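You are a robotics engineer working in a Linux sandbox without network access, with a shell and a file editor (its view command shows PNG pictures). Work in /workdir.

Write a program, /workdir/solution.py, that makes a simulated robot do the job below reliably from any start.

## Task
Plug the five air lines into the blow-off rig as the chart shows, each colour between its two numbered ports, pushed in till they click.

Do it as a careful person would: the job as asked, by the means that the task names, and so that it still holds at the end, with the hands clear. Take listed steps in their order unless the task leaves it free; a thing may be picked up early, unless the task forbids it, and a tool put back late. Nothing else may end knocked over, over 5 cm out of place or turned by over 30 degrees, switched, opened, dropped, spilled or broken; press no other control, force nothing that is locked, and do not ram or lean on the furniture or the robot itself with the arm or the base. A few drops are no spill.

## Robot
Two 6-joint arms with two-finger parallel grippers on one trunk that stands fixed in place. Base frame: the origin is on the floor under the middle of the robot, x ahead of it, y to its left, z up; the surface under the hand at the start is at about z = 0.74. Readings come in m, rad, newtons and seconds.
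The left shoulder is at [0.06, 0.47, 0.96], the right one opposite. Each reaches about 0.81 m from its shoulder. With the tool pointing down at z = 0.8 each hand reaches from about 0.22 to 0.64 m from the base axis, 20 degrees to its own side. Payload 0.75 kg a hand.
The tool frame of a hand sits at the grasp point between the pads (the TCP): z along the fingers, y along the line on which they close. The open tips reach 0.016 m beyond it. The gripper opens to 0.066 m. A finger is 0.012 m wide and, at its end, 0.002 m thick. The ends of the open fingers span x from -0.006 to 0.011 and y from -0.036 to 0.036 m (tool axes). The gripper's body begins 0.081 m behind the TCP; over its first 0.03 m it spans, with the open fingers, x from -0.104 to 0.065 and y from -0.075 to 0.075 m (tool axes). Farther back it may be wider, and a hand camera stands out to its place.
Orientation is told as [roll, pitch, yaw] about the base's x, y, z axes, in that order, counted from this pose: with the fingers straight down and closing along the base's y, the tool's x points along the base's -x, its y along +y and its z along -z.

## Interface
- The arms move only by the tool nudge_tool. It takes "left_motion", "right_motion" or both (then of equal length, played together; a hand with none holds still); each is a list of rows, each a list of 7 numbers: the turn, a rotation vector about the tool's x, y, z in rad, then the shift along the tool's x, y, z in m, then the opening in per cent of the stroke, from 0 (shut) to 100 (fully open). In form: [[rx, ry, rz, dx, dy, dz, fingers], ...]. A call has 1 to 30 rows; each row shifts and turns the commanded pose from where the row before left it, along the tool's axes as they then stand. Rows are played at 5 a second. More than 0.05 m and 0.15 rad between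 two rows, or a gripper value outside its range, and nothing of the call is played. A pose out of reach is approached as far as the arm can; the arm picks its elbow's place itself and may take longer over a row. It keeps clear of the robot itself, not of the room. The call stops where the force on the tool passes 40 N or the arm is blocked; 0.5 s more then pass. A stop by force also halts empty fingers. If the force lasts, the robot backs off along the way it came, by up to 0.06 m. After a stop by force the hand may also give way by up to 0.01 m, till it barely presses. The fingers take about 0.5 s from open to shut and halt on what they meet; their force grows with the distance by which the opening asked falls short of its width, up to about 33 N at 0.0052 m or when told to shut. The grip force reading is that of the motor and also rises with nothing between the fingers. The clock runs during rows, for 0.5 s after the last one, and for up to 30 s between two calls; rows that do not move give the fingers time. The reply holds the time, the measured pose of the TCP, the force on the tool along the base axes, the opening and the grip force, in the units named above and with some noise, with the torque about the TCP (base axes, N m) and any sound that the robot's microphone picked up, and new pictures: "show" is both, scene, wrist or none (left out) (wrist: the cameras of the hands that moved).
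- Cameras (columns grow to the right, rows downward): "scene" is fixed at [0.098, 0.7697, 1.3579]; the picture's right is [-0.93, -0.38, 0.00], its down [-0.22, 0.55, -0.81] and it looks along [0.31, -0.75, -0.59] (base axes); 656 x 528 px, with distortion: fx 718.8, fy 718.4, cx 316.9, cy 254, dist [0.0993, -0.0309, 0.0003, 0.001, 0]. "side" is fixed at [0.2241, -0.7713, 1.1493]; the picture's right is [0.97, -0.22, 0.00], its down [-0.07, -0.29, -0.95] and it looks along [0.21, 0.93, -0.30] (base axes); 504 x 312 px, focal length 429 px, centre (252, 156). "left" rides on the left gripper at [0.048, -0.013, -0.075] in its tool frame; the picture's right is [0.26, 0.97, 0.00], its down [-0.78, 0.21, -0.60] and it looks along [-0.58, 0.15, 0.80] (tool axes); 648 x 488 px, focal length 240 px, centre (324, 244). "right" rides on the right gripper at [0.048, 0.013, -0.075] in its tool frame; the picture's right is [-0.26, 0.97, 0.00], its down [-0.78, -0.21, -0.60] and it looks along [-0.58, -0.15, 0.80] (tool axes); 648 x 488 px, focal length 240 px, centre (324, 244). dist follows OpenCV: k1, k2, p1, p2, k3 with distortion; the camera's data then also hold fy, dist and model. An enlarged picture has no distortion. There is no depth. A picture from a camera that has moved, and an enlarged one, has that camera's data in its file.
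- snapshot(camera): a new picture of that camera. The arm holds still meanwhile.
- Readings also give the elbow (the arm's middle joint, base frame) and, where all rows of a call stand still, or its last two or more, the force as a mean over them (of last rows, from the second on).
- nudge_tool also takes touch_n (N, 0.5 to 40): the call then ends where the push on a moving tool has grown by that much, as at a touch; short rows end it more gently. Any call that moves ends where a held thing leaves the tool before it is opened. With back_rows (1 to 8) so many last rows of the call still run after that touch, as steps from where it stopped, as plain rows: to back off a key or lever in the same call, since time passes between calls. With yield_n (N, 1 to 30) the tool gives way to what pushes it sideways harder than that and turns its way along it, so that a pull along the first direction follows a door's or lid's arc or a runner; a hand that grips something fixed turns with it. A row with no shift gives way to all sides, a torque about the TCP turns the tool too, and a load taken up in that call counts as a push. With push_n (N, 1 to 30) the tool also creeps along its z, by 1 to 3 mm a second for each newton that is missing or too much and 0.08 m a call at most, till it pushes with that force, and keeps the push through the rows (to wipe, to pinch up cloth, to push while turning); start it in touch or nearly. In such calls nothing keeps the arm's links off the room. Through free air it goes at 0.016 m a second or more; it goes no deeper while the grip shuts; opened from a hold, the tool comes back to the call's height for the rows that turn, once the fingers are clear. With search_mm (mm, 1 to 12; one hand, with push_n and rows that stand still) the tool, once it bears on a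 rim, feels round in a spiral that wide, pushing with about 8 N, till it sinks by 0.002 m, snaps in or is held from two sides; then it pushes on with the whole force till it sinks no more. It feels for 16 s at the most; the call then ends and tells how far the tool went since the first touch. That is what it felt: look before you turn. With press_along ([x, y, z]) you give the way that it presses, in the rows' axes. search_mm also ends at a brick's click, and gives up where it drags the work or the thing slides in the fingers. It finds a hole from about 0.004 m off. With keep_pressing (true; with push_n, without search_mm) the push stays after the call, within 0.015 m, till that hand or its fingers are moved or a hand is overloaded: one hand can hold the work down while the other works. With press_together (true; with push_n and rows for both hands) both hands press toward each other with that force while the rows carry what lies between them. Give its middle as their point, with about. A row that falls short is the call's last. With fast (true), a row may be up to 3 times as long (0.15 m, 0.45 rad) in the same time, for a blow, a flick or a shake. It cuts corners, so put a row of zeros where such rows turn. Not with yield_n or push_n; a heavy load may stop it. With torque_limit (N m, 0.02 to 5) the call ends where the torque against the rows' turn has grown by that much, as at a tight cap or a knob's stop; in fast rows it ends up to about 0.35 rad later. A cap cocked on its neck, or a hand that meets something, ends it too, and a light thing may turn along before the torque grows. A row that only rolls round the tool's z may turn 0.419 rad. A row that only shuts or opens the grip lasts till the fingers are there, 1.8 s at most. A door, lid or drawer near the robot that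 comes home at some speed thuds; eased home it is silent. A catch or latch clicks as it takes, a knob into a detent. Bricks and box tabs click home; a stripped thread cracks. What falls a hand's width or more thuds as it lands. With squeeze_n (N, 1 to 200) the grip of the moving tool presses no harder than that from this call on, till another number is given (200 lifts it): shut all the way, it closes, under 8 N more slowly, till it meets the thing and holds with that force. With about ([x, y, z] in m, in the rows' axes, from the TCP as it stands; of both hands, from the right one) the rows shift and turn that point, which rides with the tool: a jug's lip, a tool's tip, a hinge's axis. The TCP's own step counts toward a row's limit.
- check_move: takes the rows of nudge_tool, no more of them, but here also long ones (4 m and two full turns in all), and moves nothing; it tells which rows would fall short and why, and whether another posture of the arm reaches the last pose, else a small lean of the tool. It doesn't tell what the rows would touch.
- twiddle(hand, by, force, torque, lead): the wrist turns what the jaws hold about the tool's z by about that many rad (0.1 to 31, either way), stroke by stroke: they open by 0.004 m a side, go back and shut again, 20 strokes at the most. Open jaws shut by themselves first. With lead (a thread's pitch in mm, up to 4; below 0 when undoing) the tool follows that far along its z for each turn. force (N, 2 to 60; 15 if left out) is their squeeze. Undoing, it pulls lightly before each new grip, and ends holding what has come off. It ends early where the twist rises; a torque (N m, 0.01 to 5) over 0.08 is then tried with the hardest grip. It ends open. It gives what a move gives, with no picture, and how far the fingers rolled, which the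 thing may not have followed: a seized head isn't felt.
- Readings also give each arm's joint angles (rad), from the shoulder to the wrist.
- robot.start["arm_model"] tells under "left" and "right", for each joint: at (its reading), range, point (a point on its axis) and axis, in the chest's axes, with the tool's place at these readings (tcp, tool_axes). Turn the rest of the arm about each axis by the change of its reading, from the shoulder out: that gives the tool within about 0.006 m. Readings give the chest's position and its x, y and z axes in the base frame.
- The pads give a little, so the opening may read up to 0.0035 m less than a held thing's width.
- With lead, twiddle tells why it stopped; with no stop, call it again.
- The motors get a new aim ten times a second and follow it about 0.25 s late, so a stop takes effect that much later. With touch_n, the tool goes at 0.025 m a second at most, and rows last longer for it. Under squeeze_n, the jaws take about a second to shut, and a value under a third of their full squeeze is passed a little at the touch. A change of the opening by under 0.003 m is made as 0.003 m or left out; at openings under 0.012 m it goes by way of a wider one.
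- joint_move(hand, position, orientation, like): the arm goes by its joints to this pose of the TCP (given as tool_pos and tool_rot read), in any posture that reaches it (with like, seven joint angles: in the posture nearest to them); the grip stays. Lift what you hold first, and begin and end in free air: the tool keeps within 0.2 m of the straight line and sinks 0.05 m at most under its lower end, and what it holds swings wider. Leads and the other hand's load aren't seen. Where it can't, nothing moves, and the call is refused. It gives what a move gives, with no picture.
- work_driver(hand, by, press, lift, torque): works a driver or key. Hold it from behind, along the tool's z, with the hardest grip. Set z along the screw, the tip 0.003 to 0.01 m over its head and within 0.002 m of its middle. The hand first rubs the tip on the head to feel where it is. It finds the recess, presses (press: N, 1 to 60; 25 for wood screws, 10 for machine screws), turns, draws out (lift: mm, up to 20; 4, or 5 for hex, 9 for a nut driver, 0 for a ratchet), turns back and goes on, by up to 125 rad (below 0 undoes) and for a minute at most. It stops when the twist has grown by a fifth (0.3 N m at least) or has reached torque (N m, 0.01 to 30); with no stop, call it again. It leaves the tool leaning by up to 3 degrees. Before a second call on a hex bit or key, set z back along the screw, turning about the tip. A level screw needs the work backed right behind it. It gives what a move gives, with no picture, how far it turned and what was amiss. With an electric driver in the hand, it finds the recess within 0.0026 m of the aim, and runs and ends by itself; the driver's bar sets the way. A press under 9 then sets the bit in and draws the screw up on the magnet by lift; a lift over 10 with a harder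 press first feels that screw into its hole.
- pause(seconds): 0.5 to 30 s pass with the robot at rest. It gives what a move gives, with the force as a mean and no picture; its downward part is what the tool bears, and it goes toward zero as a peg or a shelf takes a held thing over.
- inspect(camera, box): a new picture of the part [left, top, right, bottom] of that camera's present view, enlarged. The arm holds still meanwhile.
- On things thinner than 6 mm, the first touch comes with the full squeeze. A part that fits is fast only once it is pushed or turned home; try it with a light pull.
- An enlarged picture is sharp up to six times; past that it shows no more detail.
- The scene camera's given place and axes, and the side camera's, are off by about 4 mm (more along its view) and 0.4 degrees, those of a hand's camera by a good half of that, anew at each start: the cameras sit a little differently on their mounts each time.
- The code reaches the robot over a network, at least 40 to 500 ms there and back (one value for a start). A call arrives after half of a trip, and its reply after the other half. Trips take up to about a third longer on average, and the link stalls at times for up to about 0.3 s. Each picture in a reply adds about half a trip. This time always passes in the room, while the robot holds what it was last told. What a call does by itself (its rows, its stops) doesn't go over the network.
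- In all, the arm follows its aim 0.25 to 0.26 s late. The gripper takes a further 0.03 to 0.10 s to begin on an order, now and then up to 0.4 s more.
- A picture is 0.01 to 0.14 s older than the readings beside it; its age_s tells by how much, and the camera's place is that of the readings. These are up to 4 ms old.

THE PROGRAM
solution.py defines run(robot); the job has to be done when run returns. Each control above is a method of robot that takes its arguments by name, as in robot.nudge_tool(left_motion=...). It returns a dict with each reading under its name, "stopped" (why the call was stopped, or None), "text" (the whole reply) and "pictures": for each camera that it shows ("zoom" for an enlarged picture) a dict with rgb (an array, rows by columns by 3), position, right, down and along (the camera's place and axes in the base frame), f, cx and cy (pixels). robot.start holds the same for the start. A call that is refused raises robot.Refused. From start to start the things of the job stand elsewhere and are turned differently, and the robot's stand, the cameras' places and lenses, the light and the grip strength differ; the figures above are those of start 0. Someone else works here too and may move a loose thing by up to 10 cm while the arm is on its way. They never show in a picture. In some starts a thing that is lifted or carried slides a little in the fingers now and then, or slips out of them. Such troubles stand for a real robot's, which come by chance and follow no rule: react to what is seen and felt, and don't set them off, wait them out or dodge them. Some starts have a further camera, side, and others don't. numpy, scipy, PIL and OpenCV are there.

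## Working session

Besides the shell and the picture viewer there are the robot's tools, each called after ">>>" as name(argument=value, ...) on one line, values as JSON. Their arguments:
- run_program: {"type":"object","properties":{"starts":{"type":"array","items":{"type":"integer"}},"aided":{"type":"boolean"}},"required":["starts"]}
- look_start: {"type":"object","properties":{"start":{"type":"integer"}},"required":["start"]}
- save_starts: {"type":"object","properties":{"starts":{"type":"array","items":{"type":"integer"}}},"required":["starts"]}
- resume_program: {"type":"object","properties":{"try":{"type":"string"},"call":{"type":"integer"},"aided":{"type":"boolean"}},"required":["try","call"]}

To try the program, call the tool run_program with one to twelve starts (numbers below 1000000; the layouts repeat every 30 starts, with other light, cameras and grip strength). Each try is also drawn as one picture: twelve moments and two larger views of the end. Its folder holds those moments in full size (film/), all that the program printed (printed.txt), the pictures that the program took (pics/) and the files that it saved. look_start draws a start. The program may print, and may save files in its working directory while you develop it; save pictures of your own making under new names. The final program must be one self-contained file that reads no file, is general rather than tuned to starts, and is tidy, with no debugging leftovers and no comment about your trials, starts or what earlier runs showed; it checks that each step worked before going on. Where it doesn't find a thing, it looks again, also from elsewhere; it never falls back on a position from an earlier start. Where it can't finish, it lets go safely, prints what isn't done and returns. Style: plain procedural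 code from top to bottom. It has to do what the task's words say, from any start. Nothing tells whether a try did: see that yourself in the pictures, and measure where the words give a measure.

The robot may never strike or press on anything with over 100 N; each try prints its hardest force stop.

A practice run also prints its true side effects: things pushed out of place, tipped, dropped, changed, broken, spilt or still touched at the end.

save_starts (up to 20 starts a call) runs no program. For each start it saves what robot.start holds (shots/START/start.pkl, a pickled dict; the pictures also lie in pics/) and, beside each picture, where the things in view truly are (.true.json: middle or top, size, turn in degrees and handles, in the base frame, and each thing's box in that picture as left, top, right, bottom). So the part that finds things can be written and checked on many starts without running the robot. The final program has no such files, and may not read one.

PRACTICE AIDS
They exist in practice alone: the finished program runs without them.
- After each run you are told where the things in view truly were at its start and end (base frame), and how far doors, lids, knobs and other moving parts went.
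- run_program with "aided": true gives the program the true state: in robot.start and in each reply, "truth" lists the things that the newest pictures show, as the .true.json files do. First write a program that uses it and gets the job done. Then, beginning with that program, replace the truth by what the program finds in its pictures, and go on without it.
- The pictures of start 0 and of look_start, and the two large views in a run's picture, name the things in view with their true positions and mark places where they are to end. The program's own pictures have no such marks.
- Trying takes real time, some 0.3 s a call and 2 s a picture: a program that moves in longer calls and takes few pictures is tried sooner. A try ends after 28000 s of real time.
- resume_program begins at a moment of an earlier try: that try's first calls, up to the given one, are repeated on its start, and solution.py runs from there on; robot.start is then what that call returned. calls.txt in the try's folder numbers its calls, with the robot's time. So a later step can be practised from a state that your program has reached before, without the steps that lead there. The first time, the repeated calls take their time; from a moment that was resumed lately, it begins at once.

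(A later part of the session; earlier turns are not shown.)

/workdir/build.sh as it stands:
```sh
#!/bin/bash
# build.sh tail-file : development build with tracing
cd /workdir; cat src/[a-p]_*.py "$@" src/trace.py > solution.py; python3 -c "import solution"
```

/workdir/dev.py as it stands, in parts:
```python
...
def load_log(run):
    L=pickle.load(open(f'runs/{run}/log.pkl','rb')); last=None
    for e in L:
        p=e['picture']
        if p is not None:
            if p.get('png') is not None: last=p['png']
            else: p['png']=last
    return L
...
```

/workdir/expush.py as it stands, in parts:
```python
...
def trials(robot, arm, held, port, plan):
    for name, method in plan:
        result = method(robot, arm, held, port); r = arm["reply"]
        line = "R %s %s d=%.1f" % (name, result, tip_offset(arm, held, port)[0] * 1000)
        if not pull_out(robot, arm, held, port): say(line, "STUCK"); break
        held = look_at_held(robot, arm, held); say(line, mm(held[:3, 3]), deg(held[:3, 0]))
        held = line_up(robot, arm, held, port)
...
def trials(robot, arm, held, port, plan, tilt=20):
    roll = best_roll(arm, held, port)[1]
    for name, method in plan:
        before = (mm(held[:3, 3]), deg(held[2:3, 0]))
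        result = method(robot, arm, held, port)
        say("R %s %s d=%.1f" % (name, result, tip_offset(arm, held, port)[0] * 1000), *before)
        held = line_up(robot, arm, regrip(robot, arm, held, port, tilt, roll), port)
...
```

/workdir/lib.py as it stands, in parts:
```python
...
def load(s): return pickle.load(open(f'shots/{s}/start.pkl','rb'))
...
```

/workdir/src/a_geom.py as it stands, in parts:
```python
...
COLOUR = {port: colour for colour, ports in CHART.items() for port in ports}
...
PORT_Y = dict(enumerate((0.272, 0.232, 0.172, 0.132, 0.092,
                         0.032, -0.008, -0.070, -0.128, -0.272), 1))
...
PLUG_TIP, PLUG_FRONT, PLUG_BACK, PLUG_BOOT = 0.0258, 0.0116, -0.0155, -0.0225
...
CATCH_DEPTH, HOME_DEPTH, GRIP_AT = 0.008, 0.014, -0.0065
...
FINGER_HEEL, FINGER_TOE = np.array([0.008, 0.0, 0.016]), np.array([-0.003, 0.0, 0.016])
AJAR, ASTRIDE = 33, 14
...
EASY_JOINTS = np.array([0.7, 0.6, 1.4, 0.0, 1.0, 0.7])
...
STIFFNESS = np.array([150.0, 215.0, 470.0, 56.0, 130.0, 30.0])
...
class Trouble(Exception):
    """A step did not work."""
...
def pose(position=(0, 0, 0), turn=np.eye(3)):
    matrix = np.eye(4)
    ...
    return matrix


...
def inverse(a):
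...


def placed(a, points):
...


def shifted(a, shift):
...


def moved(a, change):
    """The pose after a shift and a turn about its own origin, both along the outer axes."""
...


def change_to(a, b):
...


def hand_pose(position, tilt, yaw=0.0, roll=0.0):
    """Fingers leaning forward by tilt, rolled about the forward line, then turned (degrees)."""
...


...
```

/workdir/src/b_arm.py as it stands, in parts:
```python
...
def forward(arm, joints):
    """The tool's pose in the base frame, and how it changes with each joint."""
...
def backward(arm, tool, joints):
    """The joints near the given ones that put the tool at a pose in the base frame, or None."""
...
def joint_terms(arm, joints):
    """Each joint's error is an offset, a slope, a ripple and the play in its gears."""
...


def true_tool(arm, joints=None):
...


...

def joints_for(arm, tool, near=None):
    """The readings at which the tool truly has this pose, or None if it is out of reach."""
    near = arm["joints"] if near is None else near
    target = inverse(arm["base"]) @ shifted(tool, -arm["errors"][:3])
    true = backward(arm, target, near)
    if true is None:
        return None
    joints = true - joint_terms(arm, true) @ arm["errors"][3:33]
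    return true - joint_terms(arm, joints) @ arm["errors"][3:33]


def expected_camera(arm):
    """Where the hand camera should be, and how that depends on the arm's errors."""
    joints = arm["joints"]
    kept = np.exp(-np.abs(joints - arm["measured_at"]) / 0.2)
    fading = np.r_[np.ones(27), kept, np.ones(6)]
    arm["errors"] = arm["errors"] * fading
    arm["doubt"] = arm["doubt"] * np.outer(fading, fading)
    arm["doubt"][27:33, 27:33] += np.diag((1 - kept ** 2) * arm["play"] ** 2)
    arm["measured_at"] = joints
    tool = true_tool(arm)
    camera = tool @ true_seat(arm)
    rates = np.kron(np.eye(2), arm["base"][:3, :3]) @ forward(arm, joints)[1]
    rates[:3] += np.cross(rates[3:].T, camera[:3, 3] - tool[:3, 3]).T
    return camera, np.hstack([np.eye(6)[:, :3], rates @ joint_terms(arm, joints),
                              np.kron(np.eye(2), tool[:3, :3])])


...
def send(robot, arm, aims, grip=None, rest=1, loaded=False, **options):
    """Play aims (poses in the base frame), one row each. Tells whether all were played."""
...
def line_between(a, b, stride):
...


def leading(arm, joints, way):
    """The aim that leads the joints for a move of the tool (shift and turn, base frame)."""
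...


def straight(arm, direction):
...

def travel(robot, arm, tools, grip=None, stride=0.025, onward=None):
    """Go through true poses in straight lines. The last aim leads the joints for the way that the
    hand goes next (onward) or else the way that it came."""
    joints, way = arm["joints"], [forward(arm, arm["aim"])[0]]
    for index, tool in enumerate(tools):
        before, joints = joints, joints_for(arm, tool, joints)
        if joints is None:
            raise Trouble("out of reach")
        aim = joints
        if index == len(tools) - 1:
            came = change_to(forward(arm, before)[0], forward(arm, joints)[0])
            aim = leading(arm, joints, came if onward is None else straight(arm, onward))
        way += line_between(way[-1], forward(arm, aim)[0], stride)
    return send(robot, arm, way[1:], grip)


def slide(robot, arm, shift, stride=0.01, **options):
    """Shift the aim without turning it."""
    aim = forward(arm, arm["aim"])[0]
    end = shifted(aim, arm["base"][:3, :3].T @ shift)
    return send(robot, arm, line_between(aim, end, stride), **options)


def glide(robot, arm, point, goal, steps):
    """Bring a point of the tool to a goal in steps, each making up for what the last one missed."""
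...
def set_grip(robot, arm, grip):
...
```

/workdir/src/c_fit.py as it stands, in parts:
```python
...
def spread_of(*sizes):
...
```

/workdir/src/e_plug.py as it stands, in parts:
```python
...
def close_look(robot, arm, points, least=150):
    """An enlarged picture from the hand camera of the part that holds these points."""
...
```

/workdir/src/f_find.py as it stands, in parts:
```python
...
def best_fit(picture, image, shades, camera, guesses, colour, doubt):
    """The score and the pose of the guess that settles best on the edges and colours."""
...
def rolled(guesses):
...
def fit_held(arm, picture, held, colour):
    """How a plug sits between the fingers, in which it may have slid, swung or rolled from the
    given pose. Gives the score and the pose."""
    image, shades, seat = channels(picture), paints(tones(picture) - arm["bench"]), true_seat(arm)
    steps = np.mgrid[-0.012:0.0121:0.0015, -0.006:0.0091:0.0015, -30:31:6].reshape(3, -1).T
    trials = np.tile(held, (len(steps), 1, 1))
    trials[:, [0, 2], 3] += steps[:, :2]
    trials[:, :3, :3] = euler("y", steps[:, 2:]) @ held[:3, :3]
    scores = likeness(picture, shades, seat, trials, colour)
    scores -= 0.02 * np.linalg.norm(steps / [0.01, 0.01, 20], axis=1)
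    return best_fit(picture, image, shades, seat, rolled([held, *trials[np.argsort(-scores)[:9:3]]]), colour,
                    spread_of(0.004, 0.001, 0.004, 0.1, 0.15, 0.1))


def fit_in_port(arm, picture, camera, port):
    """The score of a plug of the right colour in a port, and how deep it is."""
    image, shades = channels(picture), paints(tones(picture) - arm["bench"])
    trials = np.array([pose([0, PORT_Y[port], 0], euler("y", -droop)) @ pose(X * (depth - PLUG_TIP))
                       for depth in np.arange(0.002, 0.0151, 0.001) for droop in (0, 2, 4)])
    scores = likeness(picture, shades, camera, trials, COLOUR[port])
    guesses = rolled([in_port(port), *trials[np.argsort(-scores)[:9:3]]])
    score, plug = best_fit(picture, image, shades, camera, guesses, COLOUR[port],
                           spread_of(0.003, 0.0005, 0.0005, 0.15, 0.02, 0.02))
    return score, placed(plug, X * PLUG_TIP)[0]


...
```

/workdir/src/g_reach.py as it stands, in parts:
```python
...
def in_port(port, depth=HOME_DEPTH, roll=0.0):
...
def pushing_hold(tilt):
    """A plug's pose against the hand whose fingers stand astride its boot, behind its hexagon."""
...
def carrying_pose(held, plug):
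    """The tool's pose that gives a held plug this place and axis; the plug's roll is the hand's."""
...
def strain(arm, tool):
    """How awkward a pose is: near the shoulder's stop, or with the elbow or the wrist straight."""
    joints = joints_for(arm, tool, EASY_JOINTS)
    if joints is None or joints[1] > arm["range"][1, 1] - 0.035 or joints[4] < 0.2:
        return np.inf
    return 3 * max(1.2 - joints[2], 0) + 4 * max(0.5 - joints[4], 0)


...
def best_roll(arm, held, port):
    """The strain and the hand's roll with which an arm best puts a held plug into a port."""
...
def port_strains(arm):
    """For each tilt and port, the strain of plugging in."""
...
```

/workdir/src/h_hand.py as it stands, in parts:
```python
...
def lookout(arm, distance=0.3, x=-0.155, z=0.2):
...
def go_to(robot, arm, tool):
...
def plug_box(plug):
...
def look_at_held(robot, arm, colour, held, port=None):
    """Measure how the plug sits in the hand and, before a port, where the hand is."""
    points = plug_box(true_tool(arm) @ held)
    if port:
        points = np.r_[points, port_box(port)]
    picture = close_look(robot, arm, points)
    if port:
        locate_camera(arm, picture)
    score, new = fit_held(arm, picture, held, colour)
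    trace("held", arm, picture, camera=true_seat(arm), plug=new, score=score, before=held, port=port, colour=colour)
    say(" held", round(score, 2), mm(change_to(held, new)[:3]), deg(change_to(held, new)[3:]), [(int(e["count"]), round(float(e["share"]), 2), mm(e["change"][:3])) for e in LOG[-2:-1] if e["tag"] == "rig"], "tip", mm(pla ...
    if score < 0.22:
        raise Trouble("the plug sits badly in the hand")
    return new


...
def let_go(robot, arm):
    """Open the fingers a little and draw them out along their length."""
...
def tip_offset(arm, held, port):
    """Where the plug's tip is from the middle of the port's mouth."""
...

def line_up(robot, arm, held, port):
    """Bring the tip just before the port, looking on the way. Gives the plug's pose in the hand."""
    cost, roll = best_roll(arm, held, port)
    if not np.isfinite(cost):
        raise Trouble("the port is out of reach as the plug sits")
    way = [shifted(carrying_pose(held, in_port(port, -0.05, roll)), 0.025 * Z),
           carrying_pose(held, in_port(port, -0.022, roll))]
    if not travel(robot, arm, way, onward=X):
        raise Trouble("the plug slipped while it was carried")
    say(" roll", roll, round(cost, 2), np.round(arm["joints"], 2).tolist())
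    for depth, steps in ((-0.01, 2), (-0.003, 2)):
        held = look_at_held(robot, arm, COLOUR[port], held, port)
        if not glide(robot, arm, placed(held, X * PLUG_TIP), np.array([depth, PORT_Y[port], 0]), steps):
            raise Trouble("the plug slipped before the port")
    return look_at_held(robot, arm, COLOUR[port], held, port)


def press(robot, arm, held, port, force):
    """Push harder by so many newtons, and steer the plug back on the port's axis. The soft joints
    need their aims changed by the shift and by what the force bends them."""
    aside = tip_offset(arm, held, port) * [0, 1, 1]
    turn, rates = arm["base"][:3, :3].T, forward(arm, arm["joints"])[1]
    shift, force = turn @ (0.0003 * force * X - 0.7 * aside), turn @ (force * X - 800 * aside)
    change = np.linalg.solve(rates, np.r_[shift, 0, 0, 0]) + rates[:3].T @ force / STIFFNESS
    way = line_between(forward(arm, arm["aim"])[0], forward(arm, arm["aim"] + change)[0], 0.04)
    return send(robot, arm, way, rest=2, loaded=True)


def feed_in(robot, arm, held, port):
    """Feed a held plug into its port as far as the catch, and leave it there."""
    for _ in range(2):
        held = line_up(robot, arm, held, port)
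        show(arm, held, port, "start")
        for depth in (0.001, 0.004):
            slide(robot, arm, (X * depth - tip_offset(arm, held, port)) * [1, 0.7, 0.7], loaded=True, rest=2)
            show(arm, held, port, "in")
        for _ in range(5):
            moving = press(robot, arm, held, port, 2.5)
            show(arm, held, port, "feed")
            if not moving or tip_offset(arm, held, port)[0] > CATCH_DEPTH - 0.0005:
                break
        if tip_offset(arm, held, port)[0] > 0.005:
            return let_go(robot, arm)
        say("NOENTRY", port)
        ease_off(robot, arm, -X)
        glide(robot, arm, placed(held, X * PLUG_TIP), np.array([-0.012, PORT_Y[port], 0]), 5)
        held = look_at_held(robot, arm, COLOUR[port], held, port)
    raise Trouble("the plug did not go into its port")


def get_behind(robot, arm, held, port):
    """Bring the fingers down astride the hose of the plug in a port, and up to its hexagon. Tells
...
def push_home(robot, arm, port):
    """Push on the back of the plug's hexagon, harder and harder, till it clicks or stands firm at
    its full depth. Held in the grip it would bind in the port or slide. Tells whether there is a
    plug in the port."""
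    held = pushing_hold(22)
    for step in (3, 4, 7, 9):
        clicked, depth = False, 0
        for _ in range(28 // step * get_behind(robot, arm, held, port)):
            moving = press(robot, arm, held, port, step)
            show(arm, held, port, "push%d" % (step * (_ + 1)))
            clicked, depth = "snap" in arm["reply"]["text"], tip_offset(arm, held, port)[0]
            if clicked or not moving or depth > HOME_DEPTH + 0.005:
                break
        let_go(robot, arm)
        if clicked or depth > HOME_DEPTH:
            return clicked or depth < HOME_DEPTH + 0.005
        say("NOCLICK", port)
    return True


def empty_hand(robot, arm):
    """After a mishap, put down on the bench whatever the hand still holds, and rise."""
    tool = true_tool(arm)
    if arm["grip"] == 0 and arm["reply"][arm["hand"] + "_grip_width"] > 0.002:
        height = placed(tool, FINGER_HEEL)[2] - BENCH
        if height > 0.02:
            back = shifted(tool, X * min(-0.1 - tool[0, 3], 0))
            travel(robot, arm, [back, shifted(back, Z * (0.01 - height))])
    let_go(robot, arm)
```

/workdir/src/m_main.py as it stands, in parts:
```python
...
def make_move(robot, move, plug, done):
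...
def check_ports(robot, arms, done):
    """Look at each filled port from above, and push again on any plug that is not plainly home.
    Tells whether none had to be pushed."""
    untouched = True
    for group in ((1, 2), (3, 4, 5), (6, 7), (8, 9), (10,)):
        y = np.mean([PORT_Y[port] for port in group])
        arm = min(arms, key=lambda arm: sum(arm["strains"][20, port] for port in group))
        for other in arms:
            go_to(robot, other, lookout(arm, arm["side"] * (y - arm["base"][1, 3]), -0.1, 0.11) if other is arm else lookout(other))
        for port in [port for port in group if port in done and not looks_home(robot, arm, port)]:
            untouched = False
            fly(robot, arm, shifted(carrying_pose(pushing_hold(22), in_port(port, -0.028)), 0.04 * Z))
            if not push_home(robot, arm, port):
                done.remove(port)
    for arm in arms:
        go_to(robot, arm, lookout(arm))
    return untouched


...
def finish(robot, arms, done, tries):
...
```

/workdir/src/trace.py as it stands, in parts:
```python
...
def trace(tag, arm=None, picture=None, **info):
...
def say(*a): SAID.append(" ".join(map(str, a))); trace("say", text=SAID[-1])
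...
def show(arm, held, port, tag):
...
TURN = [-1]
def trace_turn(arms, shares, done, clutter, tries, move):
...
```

View /workdir/v/a.png

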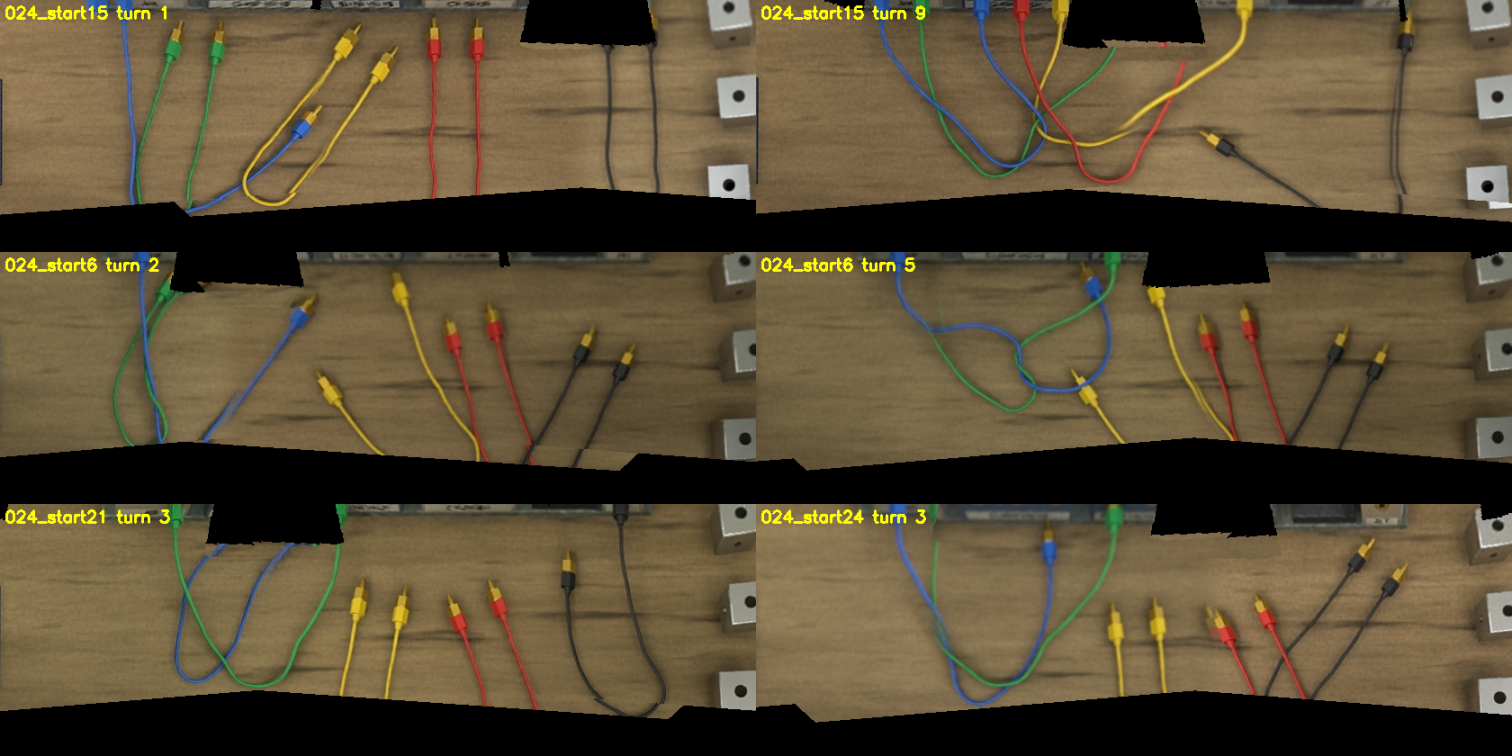

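```bash
cd /workdir && python3 - <<'EOF'
def sub(path,old,new):
    s=open(path).read(); assert s.count(old)==1,(path,old[:40],s.count(old)); open(path,'w').write(s.replace(old,new))
def between(path,a,b,new):
    s=open(path).read(); i=s.index(a); j=s.index(b,i); open(path,'w').write(s[:i]+new+s[j:])

between('src/b_arm.py','def joints_for(','def expected_camera(','''def joints_for(arm, tool):
    """The readings at which the tool truly has this pose with the wrist bent the usual way, or None
    if it is out of reach."""
    target = inverse(arm["base"]) @ shifted(tool, -arm["errors"][:3])
    true = backward(arm, target, EASY_JOINTS)
    if true is not None and true[4] < 0:
        half_turn = np.pi * np.sign(true[3])
        true = backward(arm, target, true + [0, 0, 0, -half_turn, -2 * true[4], half_turn])
    if true is None:
        return None
    joints = true - joint_terms(arm, true) @ arm["errors"][3:33]
    return true - joint_terms(arm, joints) @ arm["errors"][3:33]


''')
between('src/b_arm.py','def travel(','def slide(','''def sweep(arm, a, b, stride):
    """Aims from one set of joints to another. The tool goes straight but turns as the joints would
    turn it, which keeps the wrist from straightening on the way."""
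    coarse = [forward(arm, joints)[0] for joints in np.linspace(a, b, 9)]
    turn = 8 * max(np.linalg.norm(change_to(*pair)[3:]) for pair in zip(coarse, coarse[1:]))
    start, end = coarse[0][:3, 3], coarse[-1][:3, 3]
    count = int(max(np.linalg.norm(end - start) / stride, turn / 0.1, np.abs(b - a).max() / 0.15)) + 2
    return [pose(place, forward(arm, joints)[0][:3, :3]) for place, joints in
            zip(np.linspace(start, end, count)[1:], np.linspace(a, b, count)[1:])]


def toward(arm, joints, tool):
    """The readings at which the tool is at a pose, or as far on its way there as the arm reaches."""
    here = true_tool(arm, joints)
    for part in np.linspace(1, 0.1, 10):
        found = joints_for(arm, moved(here, part * change_to(here, tool)))
        if found is not None and found[4] > 0.12:
            return found
    return joints


def travel(robot, arm, tools, grip=None, stride=0.025, onward=None):
    """Go through true poses in straight lines. The last aim leads the joints for the way that the
    hand goes next (onward) or else the way that it came."""
    stops = [arm["joints"]]
    for tool in tools:
        stops.append(toward(arm, stops[-1], tool))
    came = change_to(forward(arm, stops[-2])[0], forward(arm, stops[-1])[0])
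    last = leading(arm, stops[-1], came if onward is None else straight(arm, onward))
    aims = [arm["aim"], *stops[1:-1], last]
    return send(robot, arm, [aim for pair in zip(aims, aims[1:]) for aim in sweep(arm, *pair, stride)], grip)


''')
sub('src/g_reach.py','joints_for(arm, tool, EASY_JOINTS)','joints_for(arm, tool)')

between('src/f_find.py','    return best_fit(picture, image, shades, seat, rolled([held, *trials','def fit_in_port(','''    stayed, slid = (best_fit(picture, image, shades, seat, rolled(guesses), colour,
                             spread_of(0.004, 0.001, 0.004, 0.1, 0.15, 0.1))
                    for guesses in ([held], trials[np.argsort(-scores)[:9:3]]))
    return max(stayed, (slid[0] - 0.07, slid[1]), key=lambda fit: fit[0])


''')
sub('src/h_hand.py','if score < 0.22:','if score < 0.15:')

between('src/h_hand.py','def line_up(','def press(','''def line_up(robot, arm, held, port):
    """Bring the tip just before the port, looking on the way. Gives the plug's pose in the hand."""
    for depth, height in ((-0.05, 0.025), (-0.035, 0.0), (-0.035, 0.0)):
        cost, roll = best_roll(arm, held, port)
        if not np.isfinite(cost):
            raise Trouble("the port is out of reach as the plug sits")
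        way = [shifted(carrying_pose(held, in_port(port, depth, roll)), height * Z),
               carrying_pose(held, in_port(port, -0.022, roll))]
        if not travel(robot, arm, way, onward=X):
            raise Trouble("the plug slipped while it was carried")
        say(" roll", roll, round(cost, 2), np.round(arm["joints"], 2).tolist())
        held = look_at_held(robot, arm, COLOUR[port], held, port)
        if np.linalg.norm((true_tool(arm) @ held)[1:3, 0]) < 0.07:
            break
    else:
        raise Trouble("the plug does not point into the port")
    for depth in (-0.01, -0.003):
        if not glide(robot, arm, placed(held, X * PLUG_TIP), np.array([depth, PORT_Y[port], 0]), 2):
            raise Trouble("the plug slipped before the port")
        held = look_at_held(robot, arm, COLOUR[port], held, port)
    return held


''')
between('src/h_hand.py','def press(','def feed_in(','''def press(robot, arm, held, port, force, leeway=0.0):
    """Push harder by so many newtons, and steer back to within leeway of the port's axis. The soft
    joints need their aims changed by the shift and by what the force bends them. Friction in the big
    joints adds to the force that they read, so near its limit the wrist goes on alone."""
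    aside = tip_offset(arm, held, port) * [0, 1, 1]
    aside -= np.clip(aside, -leeway, leeway)
    turn, rates = arm["base"][:3, :3].T, forward(arm, arm["joints"])[1]
    shift, push = turn @ (0.0003 * force * X - 0.7 * aside), turn @ (force * X - 800 * aside)
    change, bend = np.linalg.solve(rates, np.r_[shift, 0, 0, 0]), rates[:3].T @ push / STIFFNESS
    if np.linalg.norm(arm["reply"][arm["hand"] + "_wrist_force"]) + force > 33:
        change, bend[:3] = np.r_[0, 0, 0, np.linalg.pinv(rates[:3, 3:5], 0.2) @ shift, 0], 0
    way = line_between(forward(arm, arm["aim"])[0], forward(arm, arm["aim"] + change + bend)[0], 0.04)
    return send(robot, arm, way, rest=2, loaded=True)


''')
between('src/h_hand.py','    held = pushing_hold(22)\n    for step','def empty_hand(','''    held = pushing_hold(22)
    for step in (3, 3, 4, 6):
        clicked, depth = False, 0
        for _ in range(30 // step * get_behind(robot, arm, held, port)):
            moving = press(robot, arm, held, port, step, 0.0007)
            show(arm, held, port, "push%d" % (step * (_ + 1)))
            clicked, depth = "snap" in arm["reply"]["text"], max(depth, tip_offset(arm, held, port)[0])
            if clicked or not moving or depth > HOME_DEPTH + 0.005:
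                break
        let_go(robot, arm)
        if clicked or depth > HOME_DEPTH - 0.001:
            return clicked or depth < HOME_DEPTH + 0.005
        say("NOCLICK", port)
    return True


''')
sub('src/m_main.py','''        for other in arms:
            go_to(robot, other, lookout(arm, arm["side"] * (y - arm["base"][1, 3]), -0.1, 0.11) if other is arm else lookout(other))
''','''        other = arms[arms[0] is arm]
        go_to(robot, other, lookout(other))
        go_to(robot, arm, lookout(arm, arm["side"] * (y - arm["base"][1, 3]), -0.1, 0.11))
''')
EOF
cat > resume_tail.py <<'EOF'


def job(robot):
    import glob, os
    cfg = eval(open("/workdir/resume.txt").read())
    e = [e for e in pickle.load(open("/workdir/runs/%s/log.pkl" % cfg["run"], "rb")) if e["tag"] == "turn"][cfg["turn"]]
    arms, done, tries = e["arms"], e["done"], e["tries"]
    lens = pickle.load(open("/workdir/shots/0/start.pkl", "rb"))["pictures"]
    for arm in arms:
        arm["reply"], arm["lens"] = robot.start, lens[arm["hand"]]
        arm["strains"] = port_strains(arm)
    TURN[0] = cfg["turn"] - 1
    if cfg.get("only"):
        move = dict(e["move"], arm=arms[0])
        trace_turn(arms, e["shares"], done, e["clutter"], tries, move)
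        make_move(robot, move, e["shares"][move["port"]], done)
    else:
        finish(robot, arms, done, tries)
EOF
cat > res.sh <<'EOF'
#!/bin/bash
# res.sh RUN TURN [only]
cd /workdir; echo "dict(run='$1', turn=$2, only='$3')" > resume.txt; ./build.sh resume_tail.py; grep "^== $2 " runs/$1/say.txt
EOF
chmod +x res.sh; ./res.sh 024_start6 12 only
```

```text
== 12 black 7 right plug 20 0 [-95.5, -229.2, -33.0] -24  cost 0.2 t 956.9 call 559
```

>>> resume_program(try="024_start6", call=559, aided=true)

```text
start 6: the program ran to its end; ended at 1075 s after 96 calls; force stops 3, the hardest at 40 N; side effects: none; picture: runs/025_start6/film.png
truly, at the start (base frame, m): green air line middle [0.393, 0.127, 0.743]; green air plug middle [0.504, 0.181, 0.747], turned 105.0 degrees; green air plug middle [0.516, 0.135, 0.747], turned 105.0 degrees; blue air line middle [0.379, 0.067, 0.743]; blue air plug middle [0.501, 0.083, 0.747], turned 87.0 degrees; blue air plug middle [0.498, 0.035, 0.747], turned 86.0 degrees; yellow air line middle [0.394, -0.083, 0.743]; yellow air plug middle [0.499, -0.019, 0.747], turned 110.0 degrees; yellow air plug middle [0.516, -0.064, 0.747], turned 110.0 degrees; red air line middle [0.351, -0.179, 0.743]; red air plug middle [0.461, -0.123, 0.747], turned 107.0 degrees; red air plug middle [0.474, -0.169, 0.747], turned 103.0 degrees; black air line middle [0.329, -0.242, 0.744]; black air plug middle [0.448, -0.272, 0.747], turned 65.0 degrees; black air plug middle [0.428, -0.316, 0.747], turned 64.0 degrees; bored steel block middle [0.342, -0.435, 0.758], turned -87.0 degrees
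truly, at the end (base frame, m): green air line middle [0.446, 0.1, 0.757]; green air plug middle [0.531, 0.19, 0.78], turned 90.0 degrees; green air plug middle [0.531, -0.01, 0.78], turned 89.0 degrees; blue air line middle [0.467, 0.131, 0.77]; blue air plug middle [0.53, 0.23, 0.78], turned 90.0 degrees; blue air plug middle [0.531, 0.13, 0.78], turned 90.0 degrees; yellow air line middle [0.427, -0.052, 0.762]; yellow air plug middle [0.531, 0.05, 0.78], turned 90.0 degrees; yellow air plug middle [0.531, -0.17, 0.78], turned 90.0 degrees; red air line middle [0.424, -0.024, 0.76]; red air plug middle [0.531, 0.09, 0.78], turned 90.0 degrees; red air plug middle [0.531, -0.112, 0.78], turned 90.0 degrees; black air line middle [0.391, -0.14, 0.752]; black air plug middle [0.527, -0.05, 0.779], turned 91.0 degrees; black air plug middle [0.427, -0.313, 0.747], turned 27.0 degrees; air line chart middle [0.73, -0.047, 0.873], turned -88.0 degrees
NOCLICK 7; NOCLICK 7; NOCLICK 7; NOCLICK 7
```

```bash
cd /workdir && cut -c1-140 runs/025_start6/say.txt | grep -v "over\|width\|lying" | head -70
```

```text
== 12 black 7 right plug 20 0 [-95.5, -229.2, -33.0] -24  cost 0.2 t 957.8 call 0
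 at grasp [1.4, -0.5, 0.7] [-0.1, 0.2, -0.2] [-4.0, -2.2, 4.7]
 held 0.46 [-1.1, -0.1, 0.6] [1.3, -0.5, -0.3] [] tip [-89.8, -232.4, 23.1] [-24.4, 0.9]
 roll 22 0.16 [0.75, 0.79, 1.35, 0.06, 0.55, 0.78]
 held 0.46 [0.4, 0.1, -0.7] [-0.2, 0.9, 0.4] [(22, 0.54, [0.3, 0.2, 0.3])] tip [-21.5, -3.1, -1.8] [-0.1, -1.0]
 held 0.43 [0.2, 0.1, -0.4] [-0.0, 0.6, 0.2] [(20, 0.58, [-0.1, -0.1, 0.1])] tip [-10.2, -0.4, 0.7] [-0.1, -1.6]
 held 0.29 [-0.4, -0.2, 0.8] [0.7, -1.2, -0.4] [(17, 0.45, [-0.1, -0.1, -0.1])] tip [-2.1, -0.1, -0.5] [-0.4, -0.4]
   start [-2.1, -0.1, -0.5] [-0.4, -0.4] [-16.6, -13.1, 3.0] [0.18, -0.29, -0.03] [1.4, 2.5, -4.3, 6.1, 0.2, -5.9]  []
   in [0.7, -0.1, 0.2] [-0.4, -0.5] [-15.76, -13.4, 2.62] [0.19, -0.29, -0.04] [1.8, 3.6, -4.7, 2.8, -1.9, -2.8]  []
   in [3.4, -0.1, -0.7] [-0.4, -0.7] [-18.57, -14.76, 3.7] [0.18, -0.34, -0.06] [1.2, 2.7, -4.5, 3.5, -3.8, -4.5]  []
   feed [4.0, -0.0, -0.8] [-0.2, -0.8] [-17.7, -12.4, 2.45] [0.04, -0.05, 0.04] [-4.5, -1.5, -5.6, -4.6, -8.2, 2.4]  []
   feed [4.8, -0.0, -0.8] [-0.2, -0.7] [-21.32, -13.3, 0.5] [0.25, -0.1, 0.03] [-10.8, -5.2, -9.6, -10.9, -7.6, 5.5]  []
   feed [7.1, -0.4, -0.1] [-0.2, -0.6] [-23.55, -13.32, -0.5] [0.23, -0.02, 0.03] [-15.7, -11.0, -6.5, -13.0, -12.1, 7.0]  []
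   feed [8.1, -0.5, -0.0] [-0.2, -0.3] [-21.16, -9.65, -0.35] [-0.04, 0.35, 0.14] [-23.5, -12.2, -9.7, -3.4, -12.3, -2.5]  []
   back [-8.3, -3.2, 4.5] [-0.4, 0.1] [-12.8, -13.5, 4.3] [-0.31, 0.25, -0.09] [1.5, 12.0, -9.9, 7.6, -1.2, -7.9]  []
   near [0.9, 0.2, 0.4] [-0.3, 0.4] [-14.3, -14.0, 2.7] [0.27, -0.28, 0.1] [1.5, 11.2, -6.3, 6.2, 3.4, -5.8]  []
   push3 [7.2, 0.5, -0.5] [-0.2, 0.1] [-19.03, -14.75, 3.28] [0.27, -0.2, 0.14] [-8.7, 6.0, -2.6, -3.3, -6.2, -3.3]  []
   push6 [7.6, 0.9, -0.2] [-0.0, 0.1] [-20.71, -14.21, 3.2] [0.24, 0.01, 0.06] [-17.9, 5.1, -4.2, -9.0, -10.2, -0.2]  []
   push9 [7.9, 1.4, -0.3] [-0.1, -0.0] [-21.71, -9.74, 3.79] [-0.03, 0.16, 0.05] [-28.3, 2.0, -1.8, -15.1, -17.2, -3.4]  []
   push12 [8.4, 1.3, -0.3] [-0.1, 0.1] [-21.74, -6.06, 4.53] [-0.11, 0.38, -0.02] [-40.2, 1.0, -4.6, -16.0, -17.1, -7.9]  []
   push15 [8.8, 1.1, -0.5] [0.1, 0.1] [-30.02, -9.9, 3.56] [0.13, -0.09, 0.17] [-50.1, -0.1, -6.8, -24.4, -18.8, -3.1]  []
   push18 [9.1, 1.0, -0.5] [0.1, 0.2] [-23.29, -2.16, 4.52] [-0.25, 0.55, -0.02] [-50.1, -0.2, -7.5, -34.3, -19.9, -4.9]  []
   push21 [10.3, 0.9, 0.2] [0.5, 0.5] [-34.15, -10.79, 4.23] [0.08, 0.46, 0.0] [-60.2, -1.5, -7.8, -33.3, -24.5, -0.7]  []
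  STOP nudge_tool stopped in row 2 (right hand): the force on the tool passed its limit at 40 N (the readings are from after the stop); the 
   push24 [10.0, 0.8, 0.4] [0.5, 0.6] [-5.2, -4.9, 2.4] [0.29, -0.16, 0.06] [0.0, 0.0, 0.0, 0.0, 0.0, 0.0] stopped in row 2 (right hand): th
NOCLICK 7
   back [-10.0, 0.3, 5.5] [-0.1, 0.1] [-13.0, -13.3, 4.1] [-0.11, -0.03, 0.05] [-3.7, 12.0, -7.1, 4.5, -0.6, -5.8]  []
   near [0.6, -1.6, -1.0] [-0.1, 0.2] [-13.1, -13.6, 3.5] [-0.05, -0.01, 0.01] [-3.7, 12.0, -10.0, 5.2, 2.2, -6.9]  []
   push3 [9.5, -0.7, 0.5] [0.1, 0.2] [-16.8, -14.57, 2.93] [0.23, -0.24, 0.08] [-6.2, 9.2, -6.9, -11.5, -0.3, 8.1]  []
   push6 [9.6, -1.0, 0.2] [0.1, 0.2] [-20.14, -14.43, 3.07] [0.36, -0.07, 0.1] [-16.0, 8.3, -9.9, -13.0, -5.3, 4.6]  []
   push9 [9.8, -0.5, -0.3] [0.1, 0.0] [-25.74, -16.44, 3.84] [0.3, -0.15, 0.15] [-24.9, 4.6, -7.7, -19.2, -14.3, 3.9]  []
   push12 [9.8, -0.0, -0.4] [0.2, -0.0] [-24.91, -11.25, 5.11] [-0.37, 0.29, 0.05] [-34.1, 4.2, -11.8, -26.6, -15.5, 6.9]  []
  STOP nudge_tool stopped in row 3 (right hand): the force on the tool passed its limit at 40 N (the readings are from after the stop); the 
   push15 [9.6, 0.8, -0.4] [0.3, -0.0] [-34.42, -17.26, 4.23] [0.14, 0.0, -0.02] [0.0, 0.0, 0.0, 0.0, 0.0, 0.0] stopped in row 3 (right hand
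NOCLICK 7
   back [-9.5, -1.5, 4.9] [-0.1, -0.1] [-12.8, -12.4, 5.1] [-0.35, 0.18, -0.06] [-0.4, 12.0, -6.1, -0.1, -5.9, 0.1]  []
   near [1.1, -0.6, 0.5] [-0.1, 0.2] [-14.7, -13.5, 3.0] [0.15, -0.18, 0.05] [-1.1, 12.0, -10.0, 1.5, 5.0, -2.4]  []
   push4 [9.3, -0.3, 0.2] [-0.1, 0.1] [-16.47, -11.85, 3.4] [-0.41, 0.27, -0.05] [-11.9, 6.3, -1.0, -8.4, -8.1, -0.3]  []
   push8 [9.6, 0.1, 0.1] [0.2, 0.1] [-19.76, -10.86, 2.84] [0.15, -0.13, 0.09] [-23.7, 6.4, -7.7, -17.5, -8.3, 6.3]  []
   push12 [10.1, -0.1, -0.8] [0.1, 0.1] [-30.28, -16.45, 4.29] [0.3, -0.12, 0.16] [-36.4, 2.9, -10.2, -20.7, -12.2, -0.2]  []
   push16 [10.2, 0.3, -0.8] [0.3, 0.3] [-25.02, -9.41, 5.71] [-0.26, 0.58, -0.1] [-37.8, 2.2, -9.8, -29.1, -18.2, -1.8]  []
  STOP nudge_tool stopped in row 3 (right hand): the force on the tool passed its limit at 40 N (the readings are from after the stop); the 
   push20 [9.5, 1.0, -0.9] [0.5, 0.3] [-35.06, -16.46, 5.35] [0.03, 0.08, -0.02] [0.0, 0.0, 0.0, 0.0, 0.0, 0.0] stopped in row 3 (right hand
NOCLICK 7
   back [-10.4, -1.7, 5.5] [-0.4, -0.0] [-13.8, -12.8, 4.6] [-0.28, 0.15, -0.09] [-3.1, 12.0, -9.4, 6.9, -6.6, -9.0]  []
   near [0.4, -1.3, -1.1] [-0.3, 0.2] [-13.0, -13.1, 3.7] [-0.01, -0.04, 0.02] [-2.9, 11.6, -10.0, 7.8, 1.0, -8.8]  []
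   push6 [9.5, 0.6, 0.1] [-0.1, 0.1] [-22.22, -15.49, 3.15] [0.26, -0.22, 0.14] [-18.1, 5.9, -5.7, -12.4, -3.3, 1.0]  []
   push12 [9.6, 1.2, 0.1] [0.4, 0.6] [-21.49, -12.58, 3.26] [-0.12, 0.36, -0.05] [-20.3, 4.7, -5.8, -23.0, -11.1, 3.1]  []
   push18 [10.1, 1.9, -0.4] [1.0, 0.6] [-32.32, -16.68, 4.13] [0.3, -0.09, 0.2] [-40.8, 1.4, -9.6, -33.1, -15.6, 9.6]  []
   push24 [10.3, 2.3, -0.5] [1.3, 1.1] [-30.94, -12.59, 4.87] [0.19, 0.26, 0.0] [-44.3, -0.9, -8.0, -43.4, -21.5, 2.8]  []
   push30 [10.4, 3.3, -0.5] [2.0, 1.7] [-31.43, -10.88, 5.51] [0.22, 0.34, -0.11] [-48.2, -2.8, -7.6, -53.8, -23.2, 3.6]  []
NOCLICK 7
```

```bash
cd /workdir && wc -l runs/025_start6/calls.txt && python3 - <<'EOF'
from dev import *
L=load_log('025_start6')
for i,e in enumerate(L[:110]):
    if e['tag']=='rig' or (e['tag']=='say' and e['text'].split()[0] in('back','near')): print(i,e['tag'],e['arm']['time'] if e['arm'] else e['text'][:40])
EOF
sed -n '585,600p' runs/025_start6/calls.txt; grep -n "push_n\|yield_n" *.py | cut -c1-200 | head -20
```

```text
655 runs/025_start6/calls.txt
3 rig 962.7
22 rig 979.9
27 rig 982.4
32 rig 984.9
52 say    back [-8.3, -3.2, 4.5] [-0.4, 0.1] [-
53 rig 999.0
57 say    near [0.9, 0.2, 0.4] [-0.3, 0.4] [-14
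83 say    back [-10.0, 0.3, 5.5] [-0.1, 0.1] [-
84 rig 1020.7
88 say    near [0.6, -1.6, -1.0] [-0.1, 0.2] [-
108 say    back [-9.5, -1.5, 4.9] [-0.1, -0.1] [
109 rig 1039.0
585 992.5 s nudge_tool
586 993.7 s nudge_tool
587 995.5 s nudge_tool
588 997.1 s nudge_tool
589 999.0 s nudge_tool
590 999.0 s inspect
591 1000.1 s nudge_tool
592 1001.1 s nudge_tool
593 1002.1 s nudge_tool
594 1003.5 s nudge_tool
595 1004.5 s nudge_tool
596 1005.5 s nudge_tool
597 1006.8 s nudge_tool
598 1008.0 s nudge_tool
599 1009.2 s nudge_tool
600 1010.4 s nudge_tool
```

```bash
cd /workdir && cat > exp7.py <<'EOF'


def nudge(robot, arm, shift, force):
    turn, rates = arm["base"][:3, :3].T, forward(arm, arm["joints"])[1]
    change = np.linalg.solve(rates, np.r_[turn @ shift, 0, 0, 0]) + rates[:3].T @ (turn @ force) / STIFFNESS
    way = line_between(forward(arm, arm["aim"])[0], forward(arm, arm["aim"] + change)[0], 0.04)
    return send(robot, arm, way, rest=2, loaded=True)
def snapped(arm): return "snap" in arm["reply"]["text"]
def v_pushn(robot, arm, held, port, y=2):
    for n in (10, 14, 18, 22):
        along = (true_tool(arm)[:3, :3].T @ X).tolist()
        ok = send(robot, arm, [], rest=10, loaded=True, push_n=n, press_along=along, **({"yield_n": y} if y else {}))
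        show(arm, held, port, "pushn%d" % n); say(arm["reply"]["text"][:330].replace("\n", " | "))
        if snapped(arm) or not ok: break
    arm["aim"] = arm["joints"]
def v_wiggle(robot, arm, held, port):
    for k in range(7):
        ok = press(robot, arm, held, port, 2.5, 0.0007); show(arm, held, port, "push%d" % (k + 1))
        if snapped(arm) or not ok: return
        if np.linalg.norm(arm["reply"][arm["hand"] + "_wrist_force"]) > 32: break
    for way, sizes in ((Y, (3, -3, 6, -6, 0)), (Z, (4, -4, 8, -8, 0))):
        last = 0
        for s in sizes:
            ok = nudge(robot, arm, way * (s - last) * 0.0001, way * (s - last)); last = s
            show(arm, held, port, "wig%s%d" % ("yz"[way is Z], s))
            if snapped(arm) or not ok: return
def job(robot):
    run, index, port, variants = eval(open("/workdir/resume.txt").read())
    arm = pickle.load(open("/workdir/runs/%s/log.pkl" % run, "rb"))[index]["arm"]
    arm["reply"] = robot.start; arm["lens"] = pickle.load(open("/workdir/shots/0/start.pkl", "rb"))["pictures"][arm["hand"]]
    held = pushing_hold(22); tip = placed(held, X * PLUG_TIP)
    for k, v in enumerate(variants):
        say("VARIANT", v)
        if k == 0:
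            glide(robot, arm, tip, np.array([0.001, PORT_Y[port], 0]), 3); show(arm, held, port, "near")
            set_grip(robot, arm, ASTRIDE); glide(robot, arm, tip, np.array([CATCH_DEPTH - 0.001, PORT_Y[port], 0]), 2)
        else: get_behind(robot, arm, held, port)
        globals()["v_" + v](robot, arm, held, port)
        if snapped(arm): break
        let_go(robot, arm)
EOF
python3 - <<'EOF'
s=open('/workdir/src/h_hand.py').read()
a=s.index('    if np.linalg.norm(arm["reply"][arm["hand"] + "_wrist_force"]) + force > 33:'); b=s.index('    way = line_between',a)
s=s[:a]+s[b:]
s=s.replace(''' Friction in the big
    joints adds to the force that they read, so near its limit the wrist goes on alone."""''','"""')
open('/workdir/src/h_hand.py','w').write(s)
EOF
echo "'025_start6', 53, 7, ('wiggle','pushn','wiggle')" > resume.txt; ./build.sh exp7.py
```

```text
(no output)
```

>>> resume_program(try="025_start6", call=590)

```text
start 6: the program ran to its end; ended at 1063 s after 52 calls; force stops 1, the hardest at 40 N; side effects: ar black line a is still touched; picture: runs/026_start6/film.png
truly, at the start (base frame, m): green air line middle [0.393, 0.127, 0.743]; green air plug middle [0.504, 0.181, 0.747], turned 105.0 degrees; green air plug middle [0.516, 0.135, 0.747], turned 105.0 degrees; blue air line middle [0.379, 0.067, 0.743]; blue air plug middle [0.501, 0.083, 0.747], turned 87.0 degrees; blue air plug middle [0.498, 0.035, 0.747], turned 86.0 degrees; yellow air line middle [0.394, -0.083, 0.743]; yellow air plug middle [0.499, -0.019, 0.747], turned 110.0 degrees; yellow air plug middle [0.516, -0.064, 0.747], turned 110.0 degrees; red air line middle [0.351, -0.179, 0.743]; red air plug middle [0.461, -0.123, 0.747],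 turned 107.0 degrees; red air plug middle [0.474, -0.169, 0.747], turned 103.0 degrees; black air line middle [0.329, -0.242, 0.744]; black air plug middle [0.448, -0.272, 0.747], turned 65.0 degrees; black air plug middle [0.428, -0.316, 0.747], turned 64.0 degrees; bored steel block middle [0.342, -0.435, 0.758], turned -87.0 degrees
truly, at the end (base frame, m): green air line middle [0.446, 0.1, 0.757]; green air plug middle [0.531, 0.19, 0.78], turned 90.0 degrees; green air plug middle [0.531, -0.01, 0.78], turned 89.0 degrees; blue air line middle [0.467, 0.131, 0.77]; blue air plug middle [0.53, 0.23, 0.78], turned 90.0 degrees; blue air plug middle [0.531, 0.13, 0.78], turned 90.0 degrees; yellow air line middle [0.427, -0.052, 0.762]; yellow air plug middle [0.531, 0.05, 0.78], turned 90.0 degrees; yellow air plug middle [0.531, -0.17, 0.78], turned 90.0 degrees; red air line middle [0.424, -0.024, 0.76]; red air plug middle [0.531, 0.09, 0.78], turned 90.0 degrees; red air plug middle [0.531, -0.112, 0.78], turned 90.0 degrees; black air line middle [0.393, -0.14, 0.752]; black air plug middle [0.531, -0.051, 0.78], turned 93.0 degrees; black air plug middle [0.427, -0.313, 0.747], turned 26.0 degrees; air line chart middle [0.73, -0.047, 0.873], turned -88.0 degrees
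```

```bash
cd /workdir && cut -c1-150 runs/026_start6/say.txt | head -70
```

```text
VARIANT wiggle
   near [0.1, 0.1, 0.0] [-0.3, 0.3] [-14.4, -14.3, 2.6] [0.21, -0.26, 0.1] [0.6, 10.7, -7.1, 7.7, 3.0, -7.8]  []
   push1 [7.0, -0.2, -0.5] [-0.2, 0.1] [-18.22, -15.76, 2.71] [0.35, -0.1, 0.11] [-6.5, 7.6, -3.3, -1.5, -8.4, -3.1]  []
   push2 [7.4, 0.2, -0.4] [-0.1, -0.0] [-20.61, -14.71, 2.91] [0.25, -0.19, 0.11] [-13.9, 5.6, -1.7, -8.9, -14.6, 1.4]  []
   push3 [7.5, 0.2, -0.6] [-0.2, -0.2] [-20.33, -10.86, 3.88] [-0.16, 0.09, 0.05] [-20.9, 5.1, -4.5, -17.1, -16.4, 0.5]  []
   push4 [7.7, 0.6, -0.9] [-0.1, -0.1] [-26.99, -14.41, 3.53] [0.23, -0.16, 0.14] [-29.1, 4.5, -9.1, -19.4, -14.3, 0.3]  []
   push5 [8.2, 0.8, -1.3] [-0.1, -0.1] [-30.75, -16.31, 3.59] [0.39, 0.06, 0.11] [-36.8, 1.2, -9.7, -22.7, -16.8, -1.6]  []
   wigy3 [8.3, 1.2, -1.3] [-0.1, -0.1] [-32.69, -19.9, 2.88] [0.23, -0.2, 0.2] [-28.0, -1.0, -10.2, -18.6, -20.9, -1.4]  []
   wigy-3 [8.4, 1.2, -1.6] [-0.1, -0.1] [-16.82, 1.86, 4.88] [-0.27, 0.54, -0.04] [-46.6, -0.2, -3.0, -26.5, -15.5, -3.4]  []
   wigy6 [8.0, 1.9, -1.5] [-0.1, -0.1] [-24.63, -14.22, 3.04] [-0.36, 0.44, -0.13] [-20.0, -3.0, -11.9, -14.1, -23.5, -3.4]  []
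   wigy-6 [8.3, 1.4, -1.9] [-0.1, -0.1] [-20.13, 2.35, 3.46] [0.08, -0.08, 0.19] [-56.2, 0.2, 0.5, -30.4, -12.6, -4.1]  []
   wigy0 [8.3, 1.2, -2.0] [-0.2, -0.1] [-26.39, -10.33, 2.53] [0.41, 0.05, 0.13] [-38.0, -2.3, -4.5, -20.4, -20.5, -5.0]  []
   wigz4 [8.4, 1.6, -1.9] [-0.2, -0.1] [-15.21, 2.13, 1.37] [-0.36, 0.54, -0.08] [-37.9, -14.5, -7.6, -23.6, -19.4, -6.1]  []
   wigz-4 [8.4, 1.4, -2.1] [-0.3, 0.0] [-18.26, -2.22, 6.19] [0.01, 0.29, 0.01] [-38.8, 9.1, -1.8, -15.3, -17.1, -9.6]  []
   wigz8 [8.5, 1.6, -2.1] [-0.2, 0.1] [-19.99, -4.48, -2.43] [0.2, 0.11, 0.03] [-38.9, -27.2, -10.6, -19.8, -20.0, -10.2]  []
   wigz-8 [8.7, 1.4, -5.1] [0.0, 0.1] [-11.95, 4.29, 7.57] [-0.35, 0.32, 0.02] [-38.0, 16.2, -1.2, -11.6, -7.2, -5.2]  []
   wigz0 [8.9, 1.1, -5.7] [-0.0, -0.0] [-10.88, 4.99, 1.91] [-0.26, 0.26, 0.04] [-36.8, -9.6, -4.5, -19.3, -12.0, -2.9]  []
VARIANT pushn
   back [-9.3, -3.0, 4.5] [-0.4, 0.1] [-12.9, -13.7, 4.1] [-0.28, 0.18, -0.06] [-1.1, 12.0, -9.0, 9.0, -6.4, -9.0]  []
   near [0.8, 0.5, 0.9] [-0.2, 0.3] [-14.4, -14.1, 2.7] [0.27, -0.28, 0.1] [-1.8, 12.0, -8.6, 7.6, 0.3, -7.8]  []
  STOP nudge_tool stopped in row 10 (right hand): the force on the tool passed its limit at 40 N (the readings are from after the stop); the commanded
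   pushn10 [7.8, 4.8, -5.7] [0.2, -1.5] [-22.94, -16.92, 6.34] [0.2, -0.09, 0.02] [0.0, 0.0, 0.0, 0.0, 0.0, 0.0] stopped in row 10 (right hand): the f
time: 1039.2 | left_tool_pos: [0.3856, 0.3012, 0.9852] | left_tool_rot: [0.01, -0.201, -0.147] | left_wrist_force: [-0.7, 0.0, -0.1] | left_mean force
VARIANT wiggle
   back [-10.6, -2.8, 5.5] [-0.1, 0.2] [-12.3, -12.4, 3.8] [-0.35, 0.16, -0.07] [-1.3, 12.0, -10.0, 8.7, 6.0, -7.3]  []
   near [1.5, 0.5, -0.4] [0.1, 0.2] [-14.5, -14.3, 2.8] [0.26, -0.26, 0.08] [-1.8, 8.3, -0.7, 1.7, 1.7, 0.0]  []
   push1 [7.4, 1.1, -0.6] [0.1, 0.1] [-11.1, -7.35, 3.73] [0.32, -0.07, 0.06] [-10.0, 6.1, 0.8, -6.5, -1.8, 0.6]  []
   push2 [7.4, 1.3, -0.9] [0.5, 0.1] [-17.91, -11.13, 2.75] [0.24, -0.22, 0.13] [-18.9, 4.7, 0.3, -13.3, -6.0, 8.3]  []
   push3 [7.6, 1.4, -1.0] [0.6, 0.1] [-22.26, -11.3, 3.19] [0.21, -0.19, 0.14] [-28.3, 3.2, -1.7, -18.9, -6.4, 9.2]  []
   push4 [7.8, 1.1, -1.1] [0.4, 0.1] [-16.78, -2.72, 3.51] [-0.05, 0.29, 0.03] [-38.6, 0.9, -2.5, -21.5, -9.0, 3.7]  []
   push5 [8.3, 1.2, -1.4] [0.5, 0.1] [-20.98, -3.45, 2.99] [-0.04, 0.37, 0.02] [-47.5, -2.4, -3.8, -24.8, -9.7, 3.2]  []
   push6 [8.5, 1.2, -1.6] [1.1, 0.1] [-32.73, -11.47, 1.58] [0.26, -0.16, 0.29] [-55.6, -6.1, -4.8, -32.7, -13.4, 14.8]  []
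   wigy3 [10.1, 0.6, 0.0] [0.5, 0.2] [-26.02, -9.36, 2.32] [-0.15, 0.33, -0.01] [-44.8, -6.1, -5.2, -26.2, -16.3, 5.7]  []
   wigy-3 [14.0, -3.1, 0.5] [0.3, 0.5] [-22.89, -2.21, 2.96] [0.38, 0.11, 0.26] [-56.0, -4.2, 0.9, -29.1, -8.9, 5.9]  ['heard: snap']
```

```bash
cd /workdir && cat > exp7.py <<'EOF'


def snapped(arm): return "snap" in arm["reply"]["text"]
def job(robot):
    global ASTRIDE
    run, index, port, variants = eval(open("/workdir/resume.txt").read())
    arm = pickle.load(open("/workdir/runs/%s/log.pkl" % run, "rb"))[index]["arm"]
    arm["reply"] = robot.start; arm["lens"] = pickle.load(open("/workdir/shots/0/start.pkl", "rb"))["pictures"][arm["hand"]]
    for tilt, toe, ASTRIDE, top in variants:
        say("VARIANT", tilt, toe, ASTRIDE)
        tool = hand_pose([0, 0, 0], tilt)
        held = inverse(shifted(tool, [PLUG_BACK, 0, toe / 1000] - placed(tool, FINGER_TOE)))
        get_behind(robot, arm, held, port)
        trace("side", arm, close_look(robot, arm, plug_box(in_port(port, CATCH_DEPTH)), 110))
        for k in range(top):
            ok = press(robot, arm, held, port, 3, 0.0); show(arm, held, port, "push%d" % (3 * k + 3))
            if snapped(arm) or not ok: break
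        trace("side", arm, close_look(robot, arm, plug_box(in_port(port, CATCH_DEPTH)), 110))
        if snapped(arm): break
        let_go(robot, arm)
EOF
echo "'025_start6', 53, 7, ((13,-1.5,14,7),(22,-3.5,16,7),(28,-3.5,14,7),(13,-1.5,14,9))" > resume.txt; ./build.sh exp7.py
```

```text
(no output)
```

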